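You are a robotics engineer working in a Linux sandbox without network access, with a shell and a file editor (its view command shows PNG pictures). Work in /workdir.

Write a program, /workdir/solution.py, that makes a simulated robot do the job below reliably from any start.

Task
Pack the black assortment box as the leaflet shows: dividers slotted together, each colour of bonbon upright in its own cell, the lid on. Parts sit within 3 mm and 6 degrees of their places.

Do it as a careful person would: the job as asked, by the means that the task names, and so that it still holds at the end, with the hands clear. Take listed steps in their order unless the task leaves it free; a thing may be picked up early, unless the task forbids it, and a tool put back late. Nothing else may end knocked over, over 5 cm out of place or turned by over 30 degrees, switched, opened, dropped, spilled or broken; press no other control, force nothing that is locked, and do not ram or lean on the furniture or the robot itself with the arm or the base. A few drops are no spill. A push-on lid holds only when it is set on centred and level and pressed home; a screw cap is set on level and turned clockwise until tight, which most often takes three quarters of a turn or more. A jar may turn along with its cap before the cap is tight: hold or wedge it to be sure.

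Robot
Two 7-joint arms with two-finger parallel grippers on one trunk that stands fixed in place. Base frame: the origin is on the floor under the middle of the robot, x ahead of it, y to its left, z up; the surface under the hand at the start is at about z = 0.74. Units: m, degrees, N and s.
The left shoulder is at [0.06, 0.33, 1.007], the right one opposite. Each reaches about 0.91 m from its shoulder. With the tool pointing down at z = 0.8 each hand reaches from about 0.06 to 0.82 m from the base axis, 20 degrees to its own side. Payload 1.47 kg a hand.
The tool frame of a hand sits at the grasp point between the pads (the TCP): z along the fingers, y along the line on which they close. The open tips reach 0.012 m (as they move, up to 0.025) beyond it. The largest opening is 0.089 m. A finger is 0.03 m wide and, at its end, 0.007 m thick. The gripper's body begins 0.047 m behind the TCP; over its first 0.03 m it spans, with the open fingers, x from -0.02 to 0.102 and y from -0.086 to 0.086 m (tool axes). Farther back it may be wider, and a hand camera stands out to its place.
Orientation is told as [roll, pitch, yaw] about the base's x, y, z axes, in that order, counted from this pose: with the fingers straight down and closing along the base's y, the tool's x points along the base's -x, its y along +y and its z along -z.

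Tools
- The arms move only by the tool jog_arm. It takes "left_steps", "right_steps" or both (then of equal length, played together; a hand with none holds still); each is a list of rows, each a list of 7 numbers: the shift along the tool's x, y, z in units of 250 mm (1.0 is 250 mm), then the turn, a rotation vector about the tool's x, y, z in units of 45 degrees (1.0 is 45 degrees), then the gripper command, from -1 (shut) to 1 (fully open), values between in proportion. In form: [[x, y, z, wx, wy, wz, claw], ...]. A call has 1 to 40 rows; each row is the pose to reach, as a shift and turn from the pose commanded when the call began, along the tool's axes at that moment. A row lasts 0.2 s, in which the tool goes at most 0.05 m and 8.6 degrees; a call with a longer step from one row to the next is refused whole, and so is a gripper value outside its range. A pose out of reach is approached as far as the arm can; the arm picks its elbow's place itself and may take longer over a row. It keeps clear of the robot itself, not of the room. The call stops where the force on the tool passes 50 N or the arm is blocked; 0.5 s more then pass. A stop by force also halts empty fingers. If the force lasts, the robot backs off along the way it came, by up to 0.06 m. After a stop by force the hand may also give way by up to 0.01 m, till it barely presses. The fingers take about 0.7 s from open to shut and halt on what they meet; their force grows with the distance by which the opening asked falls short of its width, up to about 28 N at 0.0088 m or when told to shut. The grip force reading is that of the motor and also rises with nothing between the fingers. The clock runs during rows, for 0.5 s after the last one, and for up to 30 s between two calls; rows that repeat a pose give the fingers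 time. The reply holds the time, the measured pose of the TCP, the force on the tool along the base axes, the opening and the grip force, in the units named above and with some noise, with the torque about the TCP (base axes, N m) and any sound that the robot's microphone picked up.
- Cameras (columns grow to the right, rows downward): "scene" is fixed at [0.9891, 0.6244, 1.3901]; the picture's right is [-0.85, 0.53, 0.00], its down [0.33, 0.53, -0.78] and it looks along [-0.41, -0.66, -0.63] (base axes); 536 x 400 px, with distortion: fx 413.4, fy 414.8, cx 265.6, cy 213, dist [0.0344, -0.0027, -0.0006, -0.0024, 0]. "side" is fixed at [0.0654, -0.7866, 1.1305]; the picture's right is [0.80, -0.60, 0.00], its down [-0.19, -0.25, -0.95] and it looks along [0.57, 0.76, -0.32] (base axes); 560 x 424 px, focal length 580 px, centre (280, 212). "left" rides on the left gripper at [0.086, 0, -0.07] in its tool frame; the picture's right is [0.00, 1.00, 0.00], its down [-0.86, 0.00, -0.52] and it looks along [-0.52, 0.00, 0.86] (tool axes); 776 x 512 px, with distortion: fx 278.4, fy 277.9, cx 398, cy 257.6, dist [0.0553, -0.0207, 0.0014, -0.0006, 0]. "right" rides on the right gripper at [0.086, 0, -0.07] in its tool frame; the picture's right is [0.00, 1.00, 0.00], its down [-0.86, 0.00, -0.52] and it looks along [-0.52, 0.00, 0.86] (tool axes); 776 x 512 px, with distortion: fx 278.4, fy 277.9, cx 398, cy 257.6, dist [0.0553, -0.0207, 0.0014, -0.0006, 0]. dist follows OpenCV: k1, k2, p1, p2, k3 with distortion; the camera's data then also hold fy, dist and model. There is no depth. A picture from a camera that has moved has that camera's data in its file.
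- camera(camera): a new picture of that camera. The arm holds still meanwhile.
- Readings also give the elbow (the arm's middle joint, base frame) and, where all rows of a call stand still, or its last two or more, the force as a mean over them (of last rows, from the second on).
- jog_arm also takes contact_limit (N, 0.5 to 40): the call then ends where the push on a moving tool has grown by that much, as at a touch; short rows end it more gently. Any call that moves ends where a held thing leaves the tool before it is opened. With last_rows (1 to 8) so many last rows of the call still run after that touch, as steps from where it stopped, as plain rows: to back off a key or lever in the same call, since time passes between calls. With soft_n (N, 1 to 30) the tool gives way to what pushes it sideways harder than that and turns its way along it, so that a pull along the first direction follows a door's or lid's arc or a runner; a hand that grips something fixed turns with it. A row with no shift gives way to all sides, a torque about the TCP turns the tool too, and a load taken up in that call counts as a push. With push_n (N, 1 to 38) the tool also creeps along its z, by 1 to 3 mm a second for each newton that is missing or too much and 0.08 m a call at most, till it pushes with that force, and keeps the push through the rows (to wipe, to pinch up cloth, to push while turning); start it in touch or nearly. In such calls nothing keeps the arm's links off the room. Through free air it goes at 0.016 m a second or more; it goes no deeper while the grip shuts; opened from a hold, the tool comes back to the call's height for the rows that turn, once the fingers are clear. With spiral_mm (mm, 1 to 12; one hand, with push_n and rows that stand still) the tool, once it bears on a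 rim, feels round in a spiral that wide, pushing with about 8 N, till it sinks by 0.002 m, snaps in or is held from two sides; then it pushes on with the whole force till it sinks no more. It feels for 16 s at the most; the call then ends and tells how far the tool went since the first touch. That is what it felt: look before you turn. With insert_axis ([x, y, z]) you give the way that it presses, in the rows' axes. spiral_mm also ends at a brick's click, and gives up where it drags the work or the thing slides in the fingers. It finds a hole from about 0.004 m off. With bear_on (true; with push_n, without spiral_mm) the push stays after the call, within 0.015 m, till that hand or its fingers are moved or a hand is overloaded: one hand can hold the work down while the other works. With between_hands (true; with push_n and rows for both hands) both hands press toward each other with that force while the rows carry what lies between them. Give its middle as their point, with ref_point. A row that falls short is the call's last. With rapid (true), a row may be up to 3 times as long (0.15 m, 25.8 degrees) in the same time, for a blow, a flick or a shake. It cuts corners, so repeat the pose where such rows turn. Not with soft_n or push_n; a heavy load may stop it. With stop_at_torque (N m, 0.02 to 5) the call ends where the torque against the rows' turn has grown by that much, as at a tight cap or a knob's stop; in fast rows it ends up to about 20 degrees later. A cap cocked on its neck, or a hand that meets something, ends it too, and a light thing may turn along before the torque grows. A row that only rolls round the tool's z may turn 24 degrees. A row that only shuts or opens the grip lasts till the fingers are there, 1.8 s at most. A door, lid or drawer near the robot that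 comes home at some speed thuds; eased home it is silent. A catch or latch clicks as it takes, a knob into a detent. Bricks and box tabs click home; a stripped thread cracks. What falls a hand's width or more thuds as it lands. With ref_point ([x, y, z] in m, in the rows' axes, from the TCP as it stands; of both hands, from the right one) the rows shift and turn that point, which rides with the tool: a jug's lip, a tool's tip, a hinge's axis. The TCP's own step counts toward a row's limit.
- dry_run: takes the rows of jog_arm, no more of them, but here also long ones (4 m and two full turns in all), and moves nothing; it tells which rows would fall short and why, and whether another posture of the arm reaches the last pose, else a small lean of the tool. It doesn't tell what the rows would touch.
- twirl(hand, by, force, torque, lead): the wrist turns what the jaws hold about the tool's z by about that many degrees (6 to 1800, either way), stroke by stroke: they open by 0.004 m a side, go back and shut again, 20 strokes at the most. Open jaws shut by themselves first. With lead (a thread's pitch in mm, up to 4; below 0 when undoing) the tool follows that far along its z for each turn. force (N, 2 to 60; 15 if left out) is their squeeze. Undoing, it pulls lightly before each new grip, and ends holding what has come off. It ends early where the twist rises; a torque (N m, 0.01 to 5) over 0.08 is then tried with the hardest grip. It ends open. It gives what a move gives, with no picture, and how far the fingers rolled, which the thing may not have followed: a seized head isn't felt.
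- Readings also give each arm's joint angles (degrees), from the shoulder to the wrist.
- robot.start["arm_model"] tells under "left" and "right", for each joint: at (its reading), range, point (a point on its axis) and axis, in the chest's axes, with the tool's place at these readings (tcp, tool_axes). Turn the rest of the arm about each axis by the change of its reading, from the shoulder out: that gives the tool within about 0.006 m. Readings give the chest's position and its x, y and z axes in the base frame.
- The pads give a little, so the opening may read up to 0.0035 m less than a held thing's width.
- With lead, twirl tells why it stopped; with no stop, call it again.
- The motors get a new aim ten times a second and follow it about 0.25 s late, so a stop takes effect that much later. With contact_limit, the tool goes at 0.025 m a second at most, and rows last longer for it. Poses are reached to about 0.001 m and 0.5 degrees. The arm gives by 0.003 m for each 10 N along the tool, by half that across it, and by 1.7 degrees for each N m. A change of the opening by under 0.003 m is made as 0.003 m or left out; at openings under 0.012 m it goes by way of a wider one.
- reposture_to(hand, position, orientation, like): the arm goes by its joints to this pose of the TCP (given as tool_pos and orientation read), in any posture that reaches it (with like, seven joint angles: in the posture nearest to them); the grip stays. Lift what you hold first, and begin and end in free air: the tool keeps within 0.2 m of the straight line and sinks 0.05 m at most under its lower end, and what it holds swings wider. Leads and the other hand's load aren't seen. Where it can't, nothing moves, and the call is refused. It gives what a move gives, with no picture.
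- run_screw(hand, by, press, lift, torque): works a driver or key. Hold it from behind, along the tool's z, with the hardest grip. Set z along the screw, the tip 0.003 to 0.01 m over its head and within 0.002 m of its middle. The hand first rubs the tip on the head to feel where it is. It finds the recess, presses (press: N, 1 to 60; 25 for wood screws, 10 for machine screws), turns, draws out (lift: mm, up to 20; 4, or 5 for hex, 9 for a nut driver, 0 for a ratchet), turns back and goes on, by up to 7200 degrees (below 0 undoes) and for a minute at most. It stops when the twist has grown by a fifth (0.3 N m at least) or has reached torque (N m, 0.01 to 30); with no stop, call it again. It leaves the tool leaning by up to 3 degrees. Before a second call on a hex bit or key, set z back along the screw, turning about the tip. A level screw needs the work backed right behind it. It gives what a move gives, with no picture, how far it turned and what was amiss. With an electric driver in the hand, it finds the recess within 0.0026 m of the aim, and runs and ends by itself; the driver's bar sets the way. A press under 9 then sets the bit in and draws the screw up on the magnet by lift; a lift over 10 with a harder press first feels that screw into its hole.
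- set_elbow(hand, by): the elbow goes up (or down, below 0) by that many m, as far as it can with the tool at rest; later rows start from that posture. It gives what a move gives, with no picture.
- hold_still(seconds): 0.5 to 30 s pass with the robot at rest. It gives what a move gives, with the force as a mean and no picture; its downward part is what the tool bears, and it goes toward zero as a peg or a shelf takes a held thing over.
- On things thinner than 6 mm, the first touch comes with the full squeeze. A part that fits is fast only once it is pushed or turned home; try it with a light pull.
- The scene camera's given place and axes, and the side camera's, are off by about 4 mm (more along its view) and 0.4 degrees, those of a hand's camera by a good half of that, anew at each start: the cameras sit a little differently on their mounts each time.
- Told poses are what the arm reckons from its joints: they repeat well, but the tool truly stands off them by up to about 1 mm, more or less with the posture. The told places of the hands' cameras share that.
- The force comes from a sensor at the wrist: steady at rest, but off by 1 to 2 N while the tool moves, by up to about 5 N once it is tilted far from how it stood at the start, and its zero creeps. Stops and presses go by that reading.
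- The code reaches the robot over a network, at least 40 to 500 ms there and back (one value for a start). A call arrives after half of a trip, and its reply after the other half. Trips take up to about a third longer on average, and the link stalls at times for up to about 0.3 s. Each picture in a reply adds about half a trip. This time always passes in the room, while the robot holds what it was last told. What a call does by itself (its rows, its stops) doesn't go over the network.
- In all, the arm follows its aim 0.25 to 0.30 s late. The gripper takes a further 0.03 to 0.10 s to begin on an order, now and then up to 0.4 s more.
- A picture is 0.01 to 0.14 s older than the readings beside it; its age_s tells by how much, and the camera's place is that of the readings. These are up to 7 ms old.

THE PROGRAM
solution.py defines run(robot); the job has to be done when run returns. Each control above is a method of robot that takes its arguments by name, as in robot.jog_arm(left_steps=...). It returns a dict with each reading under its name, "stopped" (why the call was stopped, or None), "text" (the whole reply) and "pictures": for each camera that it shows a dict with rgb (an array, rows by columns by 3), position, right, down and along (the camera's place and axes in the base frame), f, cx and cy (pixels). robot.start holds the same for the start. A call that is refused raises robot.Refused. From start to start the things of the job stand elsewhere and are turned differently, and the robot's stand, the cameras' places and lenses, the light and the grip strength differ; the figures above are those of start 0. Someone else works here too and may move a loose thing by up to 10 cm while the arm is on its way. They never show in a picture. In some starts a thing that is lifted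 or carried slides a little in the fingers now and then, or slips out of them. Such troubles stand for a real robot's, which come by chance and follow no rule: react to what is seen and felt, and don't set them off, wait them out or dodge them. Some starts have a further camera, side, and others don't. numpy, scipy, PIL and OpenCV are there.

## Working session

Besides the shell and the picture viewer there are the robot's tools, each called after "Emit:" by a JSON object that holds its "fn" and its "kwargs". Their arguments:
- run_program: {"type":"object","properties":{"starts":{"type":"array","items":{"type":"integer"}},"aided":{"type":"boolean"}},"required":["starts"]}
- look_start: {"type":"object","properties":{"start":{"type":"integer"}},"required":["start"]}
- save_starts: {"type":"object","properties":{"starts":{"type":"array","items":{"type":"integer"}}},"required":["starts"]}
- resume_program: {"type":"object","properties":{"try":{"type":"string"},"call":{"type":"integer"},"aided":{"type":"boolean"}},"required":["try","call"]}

Start 0 reads:
t: 0.0
left_tool_pos: [0.4433, 0.1312, 1.0526]
left_orientation: [0.0, 0.1, -0.1]
left_wrist_force: [0.0, 0.0, 0.0]
left_ft_torque: [0.0, 0.0, 0.0]
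left_finger_gap: 0.0887
left_grasp_force: 0.1
left_joint angles: [58.4, -10.5, -28.2, 112.8, -5.1, 76.7, -148.3]
left_elbow: [0.077, 0.3498, 1.304]
right_tool_pos: [0.4201, -0.1925, 1.0134]
right_orientation: [0.0, 0.0, 0.0]
right_wrist_force: [0.0, 0.0, 0.0]
right_ft_torque: [0.0, 0.0, 0.0]
right_finger_gap: 0.0887
right_grasp_force: 0.0
right_joint angles: [80.8, -29.8, -49.6, 126.3, -23.1, 75.3, -138.7]
right_elbow: [0.0811, -0.4509, 1.2781]
chest position: [-0.0001, -0.0001, 1.0071]
chest axes: [[1.0, -0.0004, 0.0], [0.0004, 1.0, 0.0], [0.0, 0.0, 1.0]]
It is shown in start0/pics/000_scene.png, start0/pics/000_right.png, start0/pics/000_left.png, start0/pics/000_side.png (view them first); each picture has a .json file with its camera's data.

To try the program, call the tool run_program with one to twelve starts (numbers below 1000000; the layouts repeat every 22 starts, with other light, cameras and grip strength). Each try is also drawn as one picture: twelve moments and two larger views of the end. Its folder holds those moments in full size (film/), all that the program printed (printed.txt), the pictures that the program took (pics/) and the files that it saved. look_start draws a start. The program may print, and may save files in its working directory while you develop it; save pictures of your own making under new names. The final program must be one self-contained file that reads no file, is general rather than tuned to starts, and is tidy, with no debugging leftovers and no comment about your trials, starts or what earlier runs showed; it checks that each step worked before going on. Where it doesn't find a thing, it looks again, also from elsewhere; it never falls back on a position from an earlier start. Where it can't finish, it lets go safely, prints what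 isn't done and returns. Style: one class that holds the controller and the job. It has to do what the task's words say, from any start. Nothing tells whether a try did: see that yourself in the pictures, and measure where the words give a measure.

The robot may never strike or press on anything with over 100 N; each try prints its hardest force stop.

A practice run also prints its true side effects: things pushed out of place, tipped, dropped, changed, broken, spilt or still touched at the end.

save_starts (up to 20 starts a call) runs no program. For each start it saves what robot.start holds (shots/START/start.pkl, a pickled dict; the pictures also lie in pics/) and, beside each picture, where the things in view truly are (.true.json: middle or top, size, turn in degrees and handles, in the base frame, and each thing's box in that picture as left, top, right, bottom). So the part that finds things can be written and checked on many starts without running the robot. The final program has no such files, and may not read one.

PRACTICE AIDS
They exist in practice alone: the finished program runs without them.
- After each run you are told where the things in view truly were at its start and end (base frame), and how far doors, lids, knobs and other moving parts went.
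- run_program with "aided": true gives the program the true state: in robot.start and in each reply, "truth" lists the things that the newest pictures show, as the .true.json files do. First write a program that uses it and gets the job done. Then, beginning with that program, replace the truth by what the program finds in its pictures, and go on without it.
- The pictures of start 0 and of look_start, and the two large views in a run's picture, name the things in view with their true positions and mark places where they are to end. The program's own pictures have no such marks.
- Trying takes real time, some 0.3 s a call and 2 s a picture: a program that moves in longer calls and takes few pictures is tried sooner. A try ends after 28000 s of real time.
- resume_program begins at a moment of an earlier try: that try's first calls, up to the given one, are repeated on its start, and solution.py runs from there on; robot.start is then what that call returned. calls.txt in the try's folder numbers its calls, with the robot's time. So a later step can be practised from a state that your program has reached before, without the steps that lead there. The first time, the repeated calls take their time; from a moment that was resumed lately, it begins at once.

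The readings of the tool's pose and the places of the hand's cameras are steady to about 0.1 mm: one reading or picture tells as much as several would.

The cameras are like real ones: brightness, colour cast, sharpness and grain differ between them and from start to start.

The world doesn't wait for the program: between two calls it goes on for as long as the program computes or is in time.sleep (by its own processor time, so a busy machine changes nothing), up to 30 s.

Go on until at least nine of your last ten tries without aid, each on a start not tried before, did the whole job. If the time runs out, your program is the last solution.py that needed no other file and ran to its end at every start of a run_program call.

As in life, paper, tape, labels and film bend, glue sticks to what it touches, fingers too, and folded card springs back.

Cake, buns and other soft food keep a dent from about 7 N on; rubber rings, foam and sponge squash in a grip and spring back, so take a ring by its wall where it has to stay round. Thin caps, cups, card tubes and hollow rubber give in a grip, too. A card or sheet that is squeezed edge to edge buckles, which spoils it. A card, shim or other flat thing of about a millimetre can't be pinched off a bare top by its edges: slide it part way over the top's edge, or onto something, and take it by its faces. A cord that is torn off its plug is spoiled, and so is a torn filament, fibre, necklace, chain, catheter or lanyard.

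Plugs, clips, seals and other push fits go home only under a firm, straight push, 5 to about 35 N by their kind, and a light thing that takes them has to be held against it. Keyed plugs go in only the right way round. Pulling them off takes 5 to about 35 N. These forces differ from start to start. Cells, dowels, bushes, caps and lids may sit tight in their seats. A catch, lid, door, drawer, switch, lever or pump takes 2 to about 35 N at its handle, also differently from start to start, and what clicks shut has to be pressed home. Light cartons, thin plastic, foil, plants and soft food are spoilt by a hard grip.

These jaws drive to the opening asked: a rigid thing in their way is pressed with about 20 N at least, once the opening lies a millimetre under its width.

```bash
cd /workdir; ls -laR . | head -50; cat start0/pics/*.json; nproc; free -g; python3 -c "import cv2, scipy, numpy; print(cv2.__version__, scipy.__version__, numpy.__version__)"; python3 --version
```

```text
.:
total 16
drwxr-xr-x  4 agent agent 4096 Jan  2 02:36 .
drwxr-xr-x 22 root  root  4096 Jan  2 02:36 ..
drwxr-xr-x  2 agent agent 4096 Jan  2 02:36 pics
drwxr-xr-x  3 agent agent 4096 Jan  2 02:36 start0

./pics:
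total 8
drwxr-xr-x 2 agent agent 4096 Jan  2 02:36 .
drwxr-xr-x 4 agent agent 4096 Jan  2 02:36 ..

./start0:
total 12
drwxr-xr-x 3 agent agent 4096 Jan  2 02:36 .
drwxr-xr-x 4 agent agent 4096 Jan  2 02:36 ..
drwxr-xr-x 2 agent agent 4096 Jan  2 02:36 pics

./start0/pics:
total 1716
drwxr-xr-x 2 agent agent   4096 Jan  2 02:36 .
drwxr-xr-x 3 agent agent   4096 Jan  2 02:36 ..
-rw-r--r-- 1 agent agent    274 Jan  1  1970 000_left.json
-rw-r--r-- 1 agent agent 459533 Jan  1  1970 000_left.png
-rw-r--r-- 1 agent agent    277 Jan  1  1970 000_right.json
-rw-r--r-- 1 agent agent 537707 Jan  1  1970 000_right.png
-rw-r--r-- 1 agent agent    275 Jan  1  1970 000_scene.json
-rw-r--r-- 1 agent agent 335855 Jan  1  1970 000_scene.png
-rw-r--r-- 1 agent agent    199 Jan  1  1970 000_side.json
-rw-r--r-- 1 agent agent 390703 Jan  1  1970 000_side.png
{"position": [0.3577, 0.1296, 1.1237], "right": [0.0032, 1.0, 0.0005], "down": [0.8563, -0.003, 0.5165], "along": [0.5165, -0.0013, -0.8563], "f": 278.4, "cx": 398.0, "cy": 257.6, "fy": 277.9, "dist": [0.0553, -0.0207, 0.0014, -0.0006, 0], "model": "radial", "age_s": 0.034}{"position": [0.3362, -0.1933, 1.0839], "right": [0.0017, 1.0, -0.0005], "down": [0.8559, -0.0012, 0.5171], "along": [0.5172, -0.0013, -0.8559], "f": 278.4, "cx": 398.0, "cy": 257.6, "fy": 277.9, "dist": [0.0553, -0.0207, 0.0014, -0.0006, 0], "model": "radial", "age_s": 0.032}{"position": [0.9891, 0.6244, 1.3901], "right": [-0.8484, 0.5294, 0.0], "down": [0.3325, 0.5328, -0.7782], "along": [-0.412, -0.6602, -0.628], "f": 413.4, "cx": 265.6, "cy": 213.0, "fy": 414.8, "dist": [0.0344, -0.0027, -0.0006, -0.0024, 0], "model": "radial", "age_s": 0.08}{"position": [0.0654, -0.7866, 1.1305], "right": [0.8021, -0.5972, 0.0], "down": [-0.1891, -0.2539, -0.9486], "along": [0.5665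, 0.7608, -0.3166], "f": 579.6, "cx": 280.0, "cy": 212.0, "age_s": 0.075}2
               total        used        free      shared  buff/cache   available
Mem:               3           0           3           0           0           3
Swap:              0           0           0
4.12.0 1.16.1 2.3.5
Python 3.13.15
```

View /workdir/start0/pics/000_scene.png

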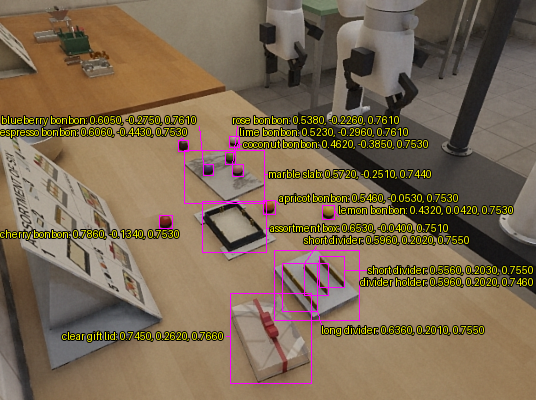

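View /workdir/start0/pics/000_right.png

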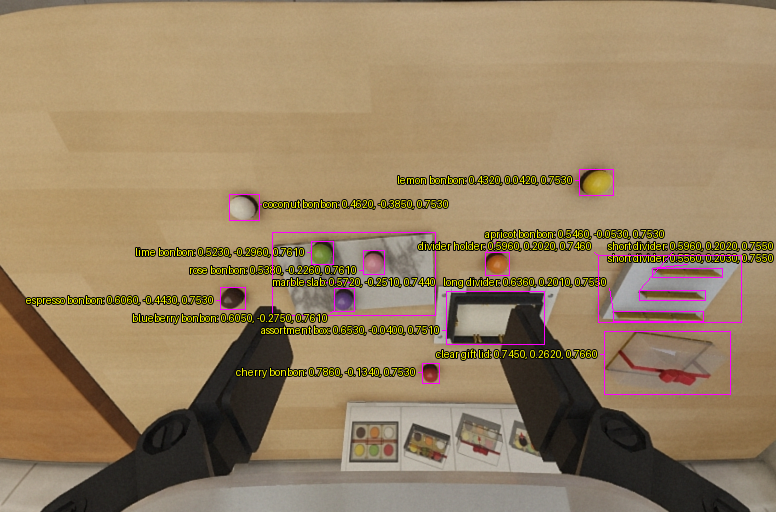

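View /workdir/start0/pics/000_left.png

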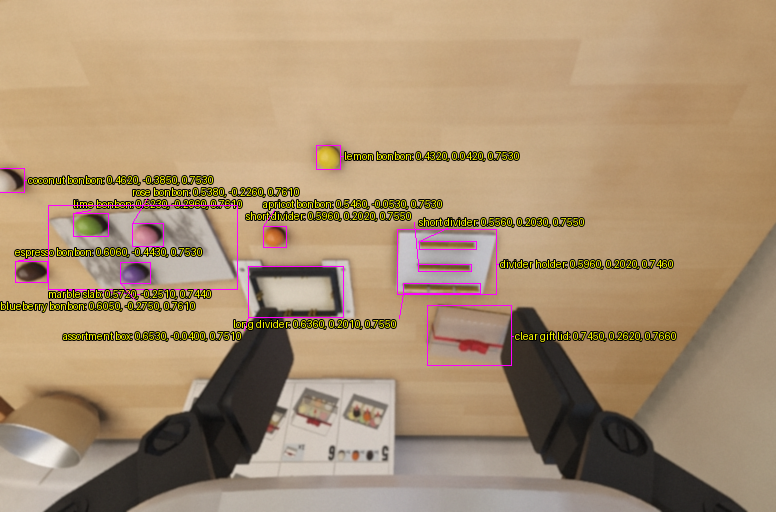

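View /workdir/start0/pics/000_side.png

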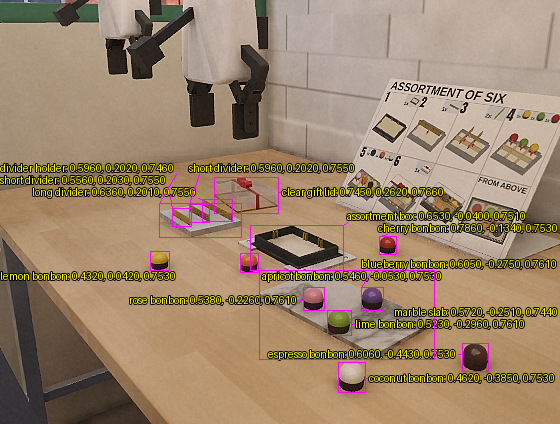

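Emit:
{"fn": "save_starts", "kwargs": {"starts": [0,1,2,3,4,5,6,7,8,9,10,11,12,13,14,15,16,17,18,19]}}

```text
shots/0: start.pkl, pics/000_scene.true.json, pics/000_right.true.json, pics/000_left.true.json, pics/000_side.true.json
shots/1: start.pkl, pics/000_scene.true.json, pics/000_right.true.json, pics/000_left.true.json, pics/000_side.true.json
shots/2: start.pkl, pics/000_scene.true.json, pics/000_right.true.json, pics/000_left.true.json, pics/000_side.true.json
shots/3: start.pkl, pics/000_scene.true.json, pics/000_right.true.json, pics/000_left.true.json, pics/000_side.true.json
shots/4: start.pkl, pics/000_scene.true.json, pics/000_right.true.json, pics/000_left.true.json, pics/000_side.true.json
shots/5: start.pkl, pics/000_scene.true.json, pics/000_right.true.json, pics/000_left.true.json, pics/000_side.true.json
shots/6: start.pkl, pics/000_scene.true.json, pics/000_right.true.json, pics/000_left.true.json, pics/000_side.true.json
shots/7: start.pkl, pics/000_scene.true.json, pics/000_right.true.json, pics/000_left.true.json, pics/000_side.true.json
shots/8: start.pkl, pics/000_scene.true.json, pics/000_right.true.json, pics/000_left.true.json, pics/000_side.true.json
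shots/9: start.pkl, pics/000_scene.true.json, pics/000_right.true.json, pics/000_left.true.json, pics/000_side.true.json
shots/10: start.pkl, pics/000_scene.true.json, pics/000_right.true.json, pics/000_left.true.json, pics/000_side.true.json
shots/11: start.pkl, pics/000_scene.true.json, pics/000_right.true.json, pics/000_left.true.json, pics/000_side.true.json
shots/12: start.pkl, pics/000_scene.true.json, pics/000_right.true.json, pics/000_left.true.json, pics/000_side.true.json
shots/13: start.pkl, pics/000_scene.true.json, pics/000_right.true.json, pics/000_left.true.json, pics/000_side.true.json
shots/14: start.pkl, pics/000_scene.true.json, pics/000_right.true.json, pics/000_left.true.json, pics/000_side.true.json
shots/15: start.pkl, pics/000_scene.true.json, pics/000_right.true.json, pics/000_left.true.json, pics/000_side.true.json
shots/16: start.pkl, pics/000_scene.true.json, pics/000_right.true.json, pics/000_left.true.json, pics/000_side.true.json
shots/17: start.pkl, pics/000_scene.true.json, pics/000_right.true.json, pics/000_left.true.json, pics/000_side.true.json
shots/18: start.pkl, pics/000_scene.true.json, pics/000_right.true.json, pics/000_left.true.json, pics/000_side.true.json
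shots/19: start.pkl, pics/000_scene.true.json, pics/000_right.true.json, pics/000_left.true.json, pics/000_side.true.json
```

Emit:
{"fn": "look_start", "kwargs": {"start": 1}}

```text
t: 0.0
left_tool_pos: [0.4717, 0.2506, 1.0075]
left_orientation: [0.0, -0.1, 0.0]
left_wrist_force: [0.0, 0.0, 0.0]
left_ft_torque: [0.0, 0.0, 0.0]
left_finger_gap: 0.0887
left_grasp_force: 0.0
left_joint angles: [87.4, -30.8, -63.7, 120.5, -28.3, 76.0, -145.3]
left_elbow: [0.1012, 0.462, 1.271]
right_tool_pos: [0.4259, -0.1811, 1.0126]
right_orientation: [0.0, 0.0, 0.0]
right_wrist_force: [0.0, 0.0, 0.0]
right_ft_torque: [0.0, 0.0, 0.0]
right_finger_gap: 0.0887
right_grasp_force: 0.1
right_joint angles: [81.8, -26.8, -50.3, 124.8, -21.2, 74.1, -139.3]
right_elbow: [0.0852, -0.4369, 1.2839]
chest position: [-0.0001, -0.0002, 1.0069]
chest axes: [[1.0, -0.0004, 0.0], [0.0004, 1.0, 0.0], [0.0, 0.0, 1.0]]
pictures: runs/002_start1/pics/000_scene.png, runs/002_start1/pics/000_right.png, runs/002_start1/pics/000_left.png, runs/002_start1/pics/000_side.png
```

```bash
cd /workdir; ls -R shots/0 runs; cat shots/0/pics/000_scene.true.json; python3 -c "
import pickle
d=pickle.load(open('shots/0/start.pkl','rb'))
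for k,v in d.items():
    if k=='pictures':
        for c,p in v.items(): print(c,{a:(b if a!='rgb' else b.shape) for a,b in p.items()})
    else: print(k,':',v)
"
```

```text
runs:
002_start1

runs/002_start1:
pics

runs/002_start1/pics:
000_left.json
000_left.png
000_right.json
000_right.png
000_scene.json
000_scene.png
000_side.json
000_side.png

shots/0:
pics
start.pkl

shots/0/pics:
000_left.json
000_left.png
000_left.true.json
000_right.json
000_right.png
000_right.true.json
000_scene.json
000_scene.png
000_scene.true.json
000_side.json
000_side.png
000_side.true.json
{"time_s": 0.0, "things": [{"name": "long divider", "centre": [0.636, 0.201, 0.755], "size": [0.123, 0.002, 0.022], "yaw": -92.0, "tilt": 0, "foot_top_z": [0.744, 0.766], "box": [282, 263, 317, 311]}, {"name": "short divider", "centre": [0.556, 0.203, 0.755], "size": [0.081, 0.002, 0.022], "yaw": -92.0, "tilt": 0, "foot_top_z": [0.744, 0.766], "box": [319, 256, 344, 287]}, {"name": "short divider", "centre": [0.596, 0.202, 0.755], "size": [0.081, 0.002, 0.022], "yaw": -92.0, "tilt": 0, "foot_top_z": [0.744, 0.766], "box": [304, 263, 328, 295]}, {"name": "lemon bonbon", "centre": [0.432, 0.042, 0.753], "size": [0.029, 0.028, 0.026], "yaw": 23.0, "tilt": 0, "foot_top_z": [0.74, 0.765], "box": [322, 205, 334, 219]}, {"name": "espresso bonbon", "centre": [0.606, -0.443, 0.753], "size": [0.029, 0.028, 0.026], "yaw": -84.0, "tilt": 0, "foot_top_z": [0.74, 0.765], "box": [178, 140, 188, 151]}, {"name": "cherry bonbon", "centre": [0.786, -0.134, 0.753], "size": [0.029, 0.028, 0.026], "yaw": -52.0, "tilt": 0, "foot_top_z": [0.74, 0.765], "box": [159, 215, 172, 228]}, {"name": "apricot bonbon", "centre": [0.546, -0.053, 0.753], "size": [0.029, 0.028, 0.026], "yaw": -141.0, "tilt": 0, "foot_top_z": [0.74, 0.765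], "box": [263, 200, 275, 214]}, {"name": "coconut bonbon", "centre": [0.462, -0.385, 0.753], "size": [0.029, 0.028, 0.026], "yaw": -57.0, "tilt": 0, "foot_top_z": [0.74, 0.765], "box": [229, 136, 239, 147]}, {"name": "lime bonbon", "centre": [0.523, -0.296, 0.761], "size": [0.029, 0.028, 0.026], "yaw": -30.0, "tilt": 0, "foot_top_z": [0.748, 0.773], "box": [225, 152, 235, 164]}, {"name": "clear gift lid", "centre": [0.745, 0.262, 0.766], "size": [0.138, 0.096, 0.052], "yaw": -100.0, "tilt": 0, "foot_top_z": [0.74, 0.792], "box": [230, 293, 311, 383]}, {"name": "rose bonbon", "centre": [0.538, -0.226, 0.761], "size": [0.029, 0.028, 0.026], "yaw": -85.0, "tilt": 0, "foot_top_z": [0.748, 0.773], "box": [232, 164, 243, 176]}, {"name": "marble slab", "centre": [0.572, -0.251, 0.744], "size": [0.22, 0.124, 0.008], "yaw": -85.0, "tilt": 0, "foot_top_z": [0.74, 0.748], "box": [184, 150, 264, 203]}, {"name": "blueberry bonbon", "centre": [0.605, -0.275, 0.761], "size": [0.029, 0.028, 0.026], "yaw": -85.0, "tilt": 0, "foot_top_z": [0.748, 0.773], "box": [203, 164, 213, 175]}, {"name": "divider holder", "centre": [0.596, 0.202, 0.746], "size": [0.144, 0.11, 0.012], "yaw": -92.0, "tilt": 0, "foot_top_z": [0.74, 0.752], "box": [274, 250, 359, 320]}, {"name": "assortment box", "centre": [0.653, -0.04, 0.751], "size": [0.14, 0.098, 0.022], "yaw": -90.0, "tilt": 0, "foot_top_z": [0.74, 0.762], "box": [202, 201, 266, 252]}]}stopped : None
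text : t: 0.0
left_tool_pos: [0.4433, 0.1312, 1.0526]
left_orientation: [0.0, 0.1, -0.1]
left_wrist_force: [0.0, 0.0, 0.0]
left_ft_torque: [0.0, 0.0, 0.0]
left_finger_gap: 0.0887
left_grasp_force: 0.1
left_joint angles: [58.4, -10.5, -28.2, 112.8, -5.1, 76.7, -148.3]
left_elbow: [0.077, 0.3498, 1.304]
right_tool_pos: [0.4201, -0.1925, 1.0134]
right_orientation: [0.0, 0.0, 0.0]
right_wrist_force: [0.0, 0.0, 0.0]
right_ft_torque: [0.0, 0.0, 0.0]
right_finger_gap: 0.0887
right_grasp_force: 0.0
right_joint angles: [80.8, -29.8, -49.6, 126.3, -23.1, 75.3, -138.7]
right_elbow: [0.0811, -0.4509, 1.2781]
chest position: [-0.0001, -0.0001, 1.0071]
chest axes: [[1.0, -0.0004, 0.0], [0.0004, 1.0, 0.0], [0.0, 0.0, 1.0]]
t : 0.0
left_tool_pos : [0.4433, 0.1312, 1.0526]
left_orientation : [0.0, 0.1, -0.1]
left_wrist_force : [0.0, 0.0, 0.0]
left_ft_torque : [0.0, 0.0, 0.0]
left_finger_gap : 0.0887
left_grasp_force : 0.1
left_joint angles : [58.4, -10.5, -28.2, 112.8, -5.1, 76.7, -148.3]
left_elbow : [0.077, 0.3498, 1.304]
right_tool_pos : [0.4201, -0.1925, 1.0134]
right_orientation : [0.0, 0.0, 0.0]
right_wrist_force : [0.0, 0.0, 0.0]
right_ft_torque : [0.0, 0.0, 0.0]
right_finger_gap : 0.0887
right_grasp_force : 0.0
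right_joint angles : [80.8, -29.8, -49.6, 126.3, -23.1, 75.3, -138.7]
right_elbow : [0.0811, -0.4509, 1.2781]
chest position : [-0.0001, -0.0001, 1.0071]
chest axes : [[1.0, -0.0004, 0.0], [0.0004, 1.0, 0.0], [0.0, 0.0, 1.0]]
scene {'position': array([0.9891, 0.6244, 1.3901]), 'right': array([-0.8484,  0.5294,  0.    ]), 'down': array([ 0.3325,  0.5328, -0.7782]), 'along': array([-0.412 , -0.6602, -0.628 ]), 'f': 413.4, 'cx': 265.6, 'cy': 213.0, 'fy': 414.8, 'dist': array([ 0.0344, -0.0027, -0.0006, -0.0024,  0.    ]), 'model': 'radial', 'age_s': 0.08, 'rgb': (400, 536, 3)}
right {'position': array([ 0.3362, -0.1933,  1.0839]), 'right': array([ 1.7e-03,  1.0e+00, -5.0e-04]), 'down': array([ 0.8559, -0.0012,  0.5171]), 'along': array([ 0.5172, -0.0013, -0.8559]), 'f': 278.4, 'cx': 398.0, 'cy': 257.6, 'fy': 277.9, 'dist': array([ 0.0553, -0.0207,  0.0014, -0.0006,  0.    ]), 'model': 'radial', 'age_s': 0.032, 'rgb': (512, 776, 3)}
left {'position': array([0.3577, 0.1296, 1.1237]), 'right': array([3.2e-03, 1.0e+00, 5.0e-04]), 'down': array([ 0.8563, -0.003 ,  0.5165]), 'along': array([ 0.5165, -0.0013, -0.8563]), 'f': 278.4, 'cx': 398.0, 'cy': 257.6, 'fy': 277.9, 'dist': array([ 0.0553, -0.0207,  0.0014, -0.0006,  0.    ]), 'model': 'radial', 'age_s': 0.034, 'rgb': (512, 776, 3)}
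side {'position': array([ 0.0654, -0.7866,  1.1305]), 'right': array([ 0.8021, -0.5972,  0.    ]), 'down': array([-0.1891, -0.2539, -0.9486]), 'along': array([ 0.5665,  0.7608, -0.3166]), 'f': 579.6, 'cx': 280.0, 'cy': 212.0, 'age_s': 0.075, 'rgb': (424, 560, 3)}
arm_model : {'left': {'at': [58.38, -10.54, -28.22, 112.76, -5.08, 76.65, -148.33], 'range': [[-175.0, 175.0], [-116.0, 118.0], [-175.0, 175.0], [-3.0, 181.0], [-175.0, 175.0], [-95.0, 178.0], [-175.0, 175.0]], 'point': [[0.06, 0.33, 0.0], [0.06, 0.33, 0.0], [0.0319, 0.3757, 0.2881], [0.0769, 0.35, 0.2965], [0.3791, 0.1711, 0.2923], [0.3791, 0.1711, 0.2923], [0.4436, 0.1312, 0.1952]], 'axis': [[0.0, 0.0, -1.0], [0.8515, 0.5243, 0.0], [0.096, -0.1558, -0.9831], [0.5065, 0.8579, -0.0865], [-0.8273, 0.5118, 0.2317], [0.526, 0.8505, -0.0004], [0.0009, -0.0001, 1.0]], 'slides': [False, False, False, False, False, False, False], 'tcp': [0.4435, 0.1312, 0.0454], 'tool_axes': [[-1.0, 0.0011, 0.0009], [0.0011, 1.0, 0.0001], [-0.0009, 0.0001, -1.0]]}, 'right': {'at': [80.79, -29.77, -49.6, 126.26, -23.05, 75.32, -138.65], 'range': [[-175.0, 175.0], [-116.0, 118.0], [-175.0, 175.0], [-3.0, 181.0], [-175.0, 175.0], [-95.0, 178.0], [-175.0, 175.0]], 'point': [[0.06, -0.33, 0.0], [0.06, -0.33, 0.0], [0.0367, -0.4736, 0.2543], [0.0809, -0.4509, 0.2712], [0.3631, -0.2427, 0.2533], [0.3631, -0.2427, 0.2533], [0.4201, -0.1925, 0.1563]], 'axis': [[0.0, 0.0, 1.0], [-0.9871, 0.16, 0.0], [-0.0795, -0.4902, 0.868], [-0.5339, 0.7562, 0.3782], [0.7258, 0.6394, -0.2538], [-0.6611, 0.7503, -0.0006], [0.0002, -0.0007, -1.0]], 'slides': [False, False, False, False, False, False, False], 'tcp': [0.4202, -0.1926, 0.0065], 'tool_axes': [[-1.0, -0.0007, -0.0002], [-0.0007, 1.0, -0.0007], [0.0002, -0.0007, -1.0]]}}
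```

Emit:
{"fn": "save_starts", "kwargs": {"starts": [20,21,22,23,24,25,26,27,28,29,30,31,32,33,34,35,36,37,38,39]}}

```text
shots/20: start.pkl, pics/000_scene.true.json, pics/000_right.true.json, pics/000_left.true.json, pics/000_side.true.json
shots/21: start.pkl, pics/000_scene.true.json, pics/000_right.true.json, pics/000_left.true.json, pics/000_side.true.json
shots/22: start.pkl, pics/000_scene.true.json, pics/000_right.true.json, pics/000_left.true.json, pics/000_side.true.json
shots/23: start.pkl, pics/000_scene.true.json, pics/000_right.true.json, pics/000_left.true.json, pics/000_side.true.json
shots/24: start.pkl, pics/000_scene.true.json, pics/000_right.true.json, pics/000_left.true.json, pics/000_side.true.json
shots/25: start.pkl, pics/000_scene.true.json, pics/000_right.true.json, pics/000_left.true.json, pics/000_side.true.json
shots/26: start.pkl, pics/000_scene.true.json, pics/000_right.true.json, pics/000_left.true.json, pics/000_side.true.json
shots/27: start.pkl, pics/000_scene.true.json, pics/000_right.true.json, pics/000_left.true.json, pics/000_side.true.json
shots/28: start.pkl, pics/000_scene.true.json, pics/000_right.true.json, pics/000_left.true.json, pics/000_side.true.json
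shots/29: start.pkl, pics/000_scene.true.json, pics/000_right.true.json, pics/000_left.true.json, pics/000_side.true.json
shots/30: start.pkl, pics/000_scene.true.json, pics/000_right.true.json, pics/000_left.true.json, pics/000_side.true.json
shots/31: start.pkl, pics/000_scene.true.json, pics/000_right.true.json, pics/000_left.true.json, pics/000_side.true.json
shots/32: start.pkl, pics/000_scene.true.json, pics/000_right.true.json, pics/000_left.true.json, pics/000_side.true.json
shots/33: start.pkl, pics/000_scene.true.json, pics/000_right.true.json, pics/000_left.true.json, pics/000_side.true.json
shots/34: start.pkl, pics/000_scene.true.json, pics/000_right.true.json, pics/000_left.true.json, pics/000_side.true.json
shots/35: start.pkl, pics/000_scene.true.json, pics/000_right.true.json, pics/000_left.true.json, pics/000_side.true.json
shots/36: start.pkl, pics/000_scene.true.json, pics/000_right.true.json, pics/000_left.true.json, pics/000_side.true.json
shots/37: start.pkl, pics/000_scene.true.json, pics/000_right.true.json, pics/000_left.true.json, pics/000_side.true.json
shots/38: start.pkl, pics/000_scene.true.json, pics/000_right.true.json, pics/000_left.true.json, pics/000_side.true.json
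shots/39: start.pkl, pics/000_scene.true.json, pics/000_right.true.json, pics/000_left.true.json, pics/000_side.true.json
```

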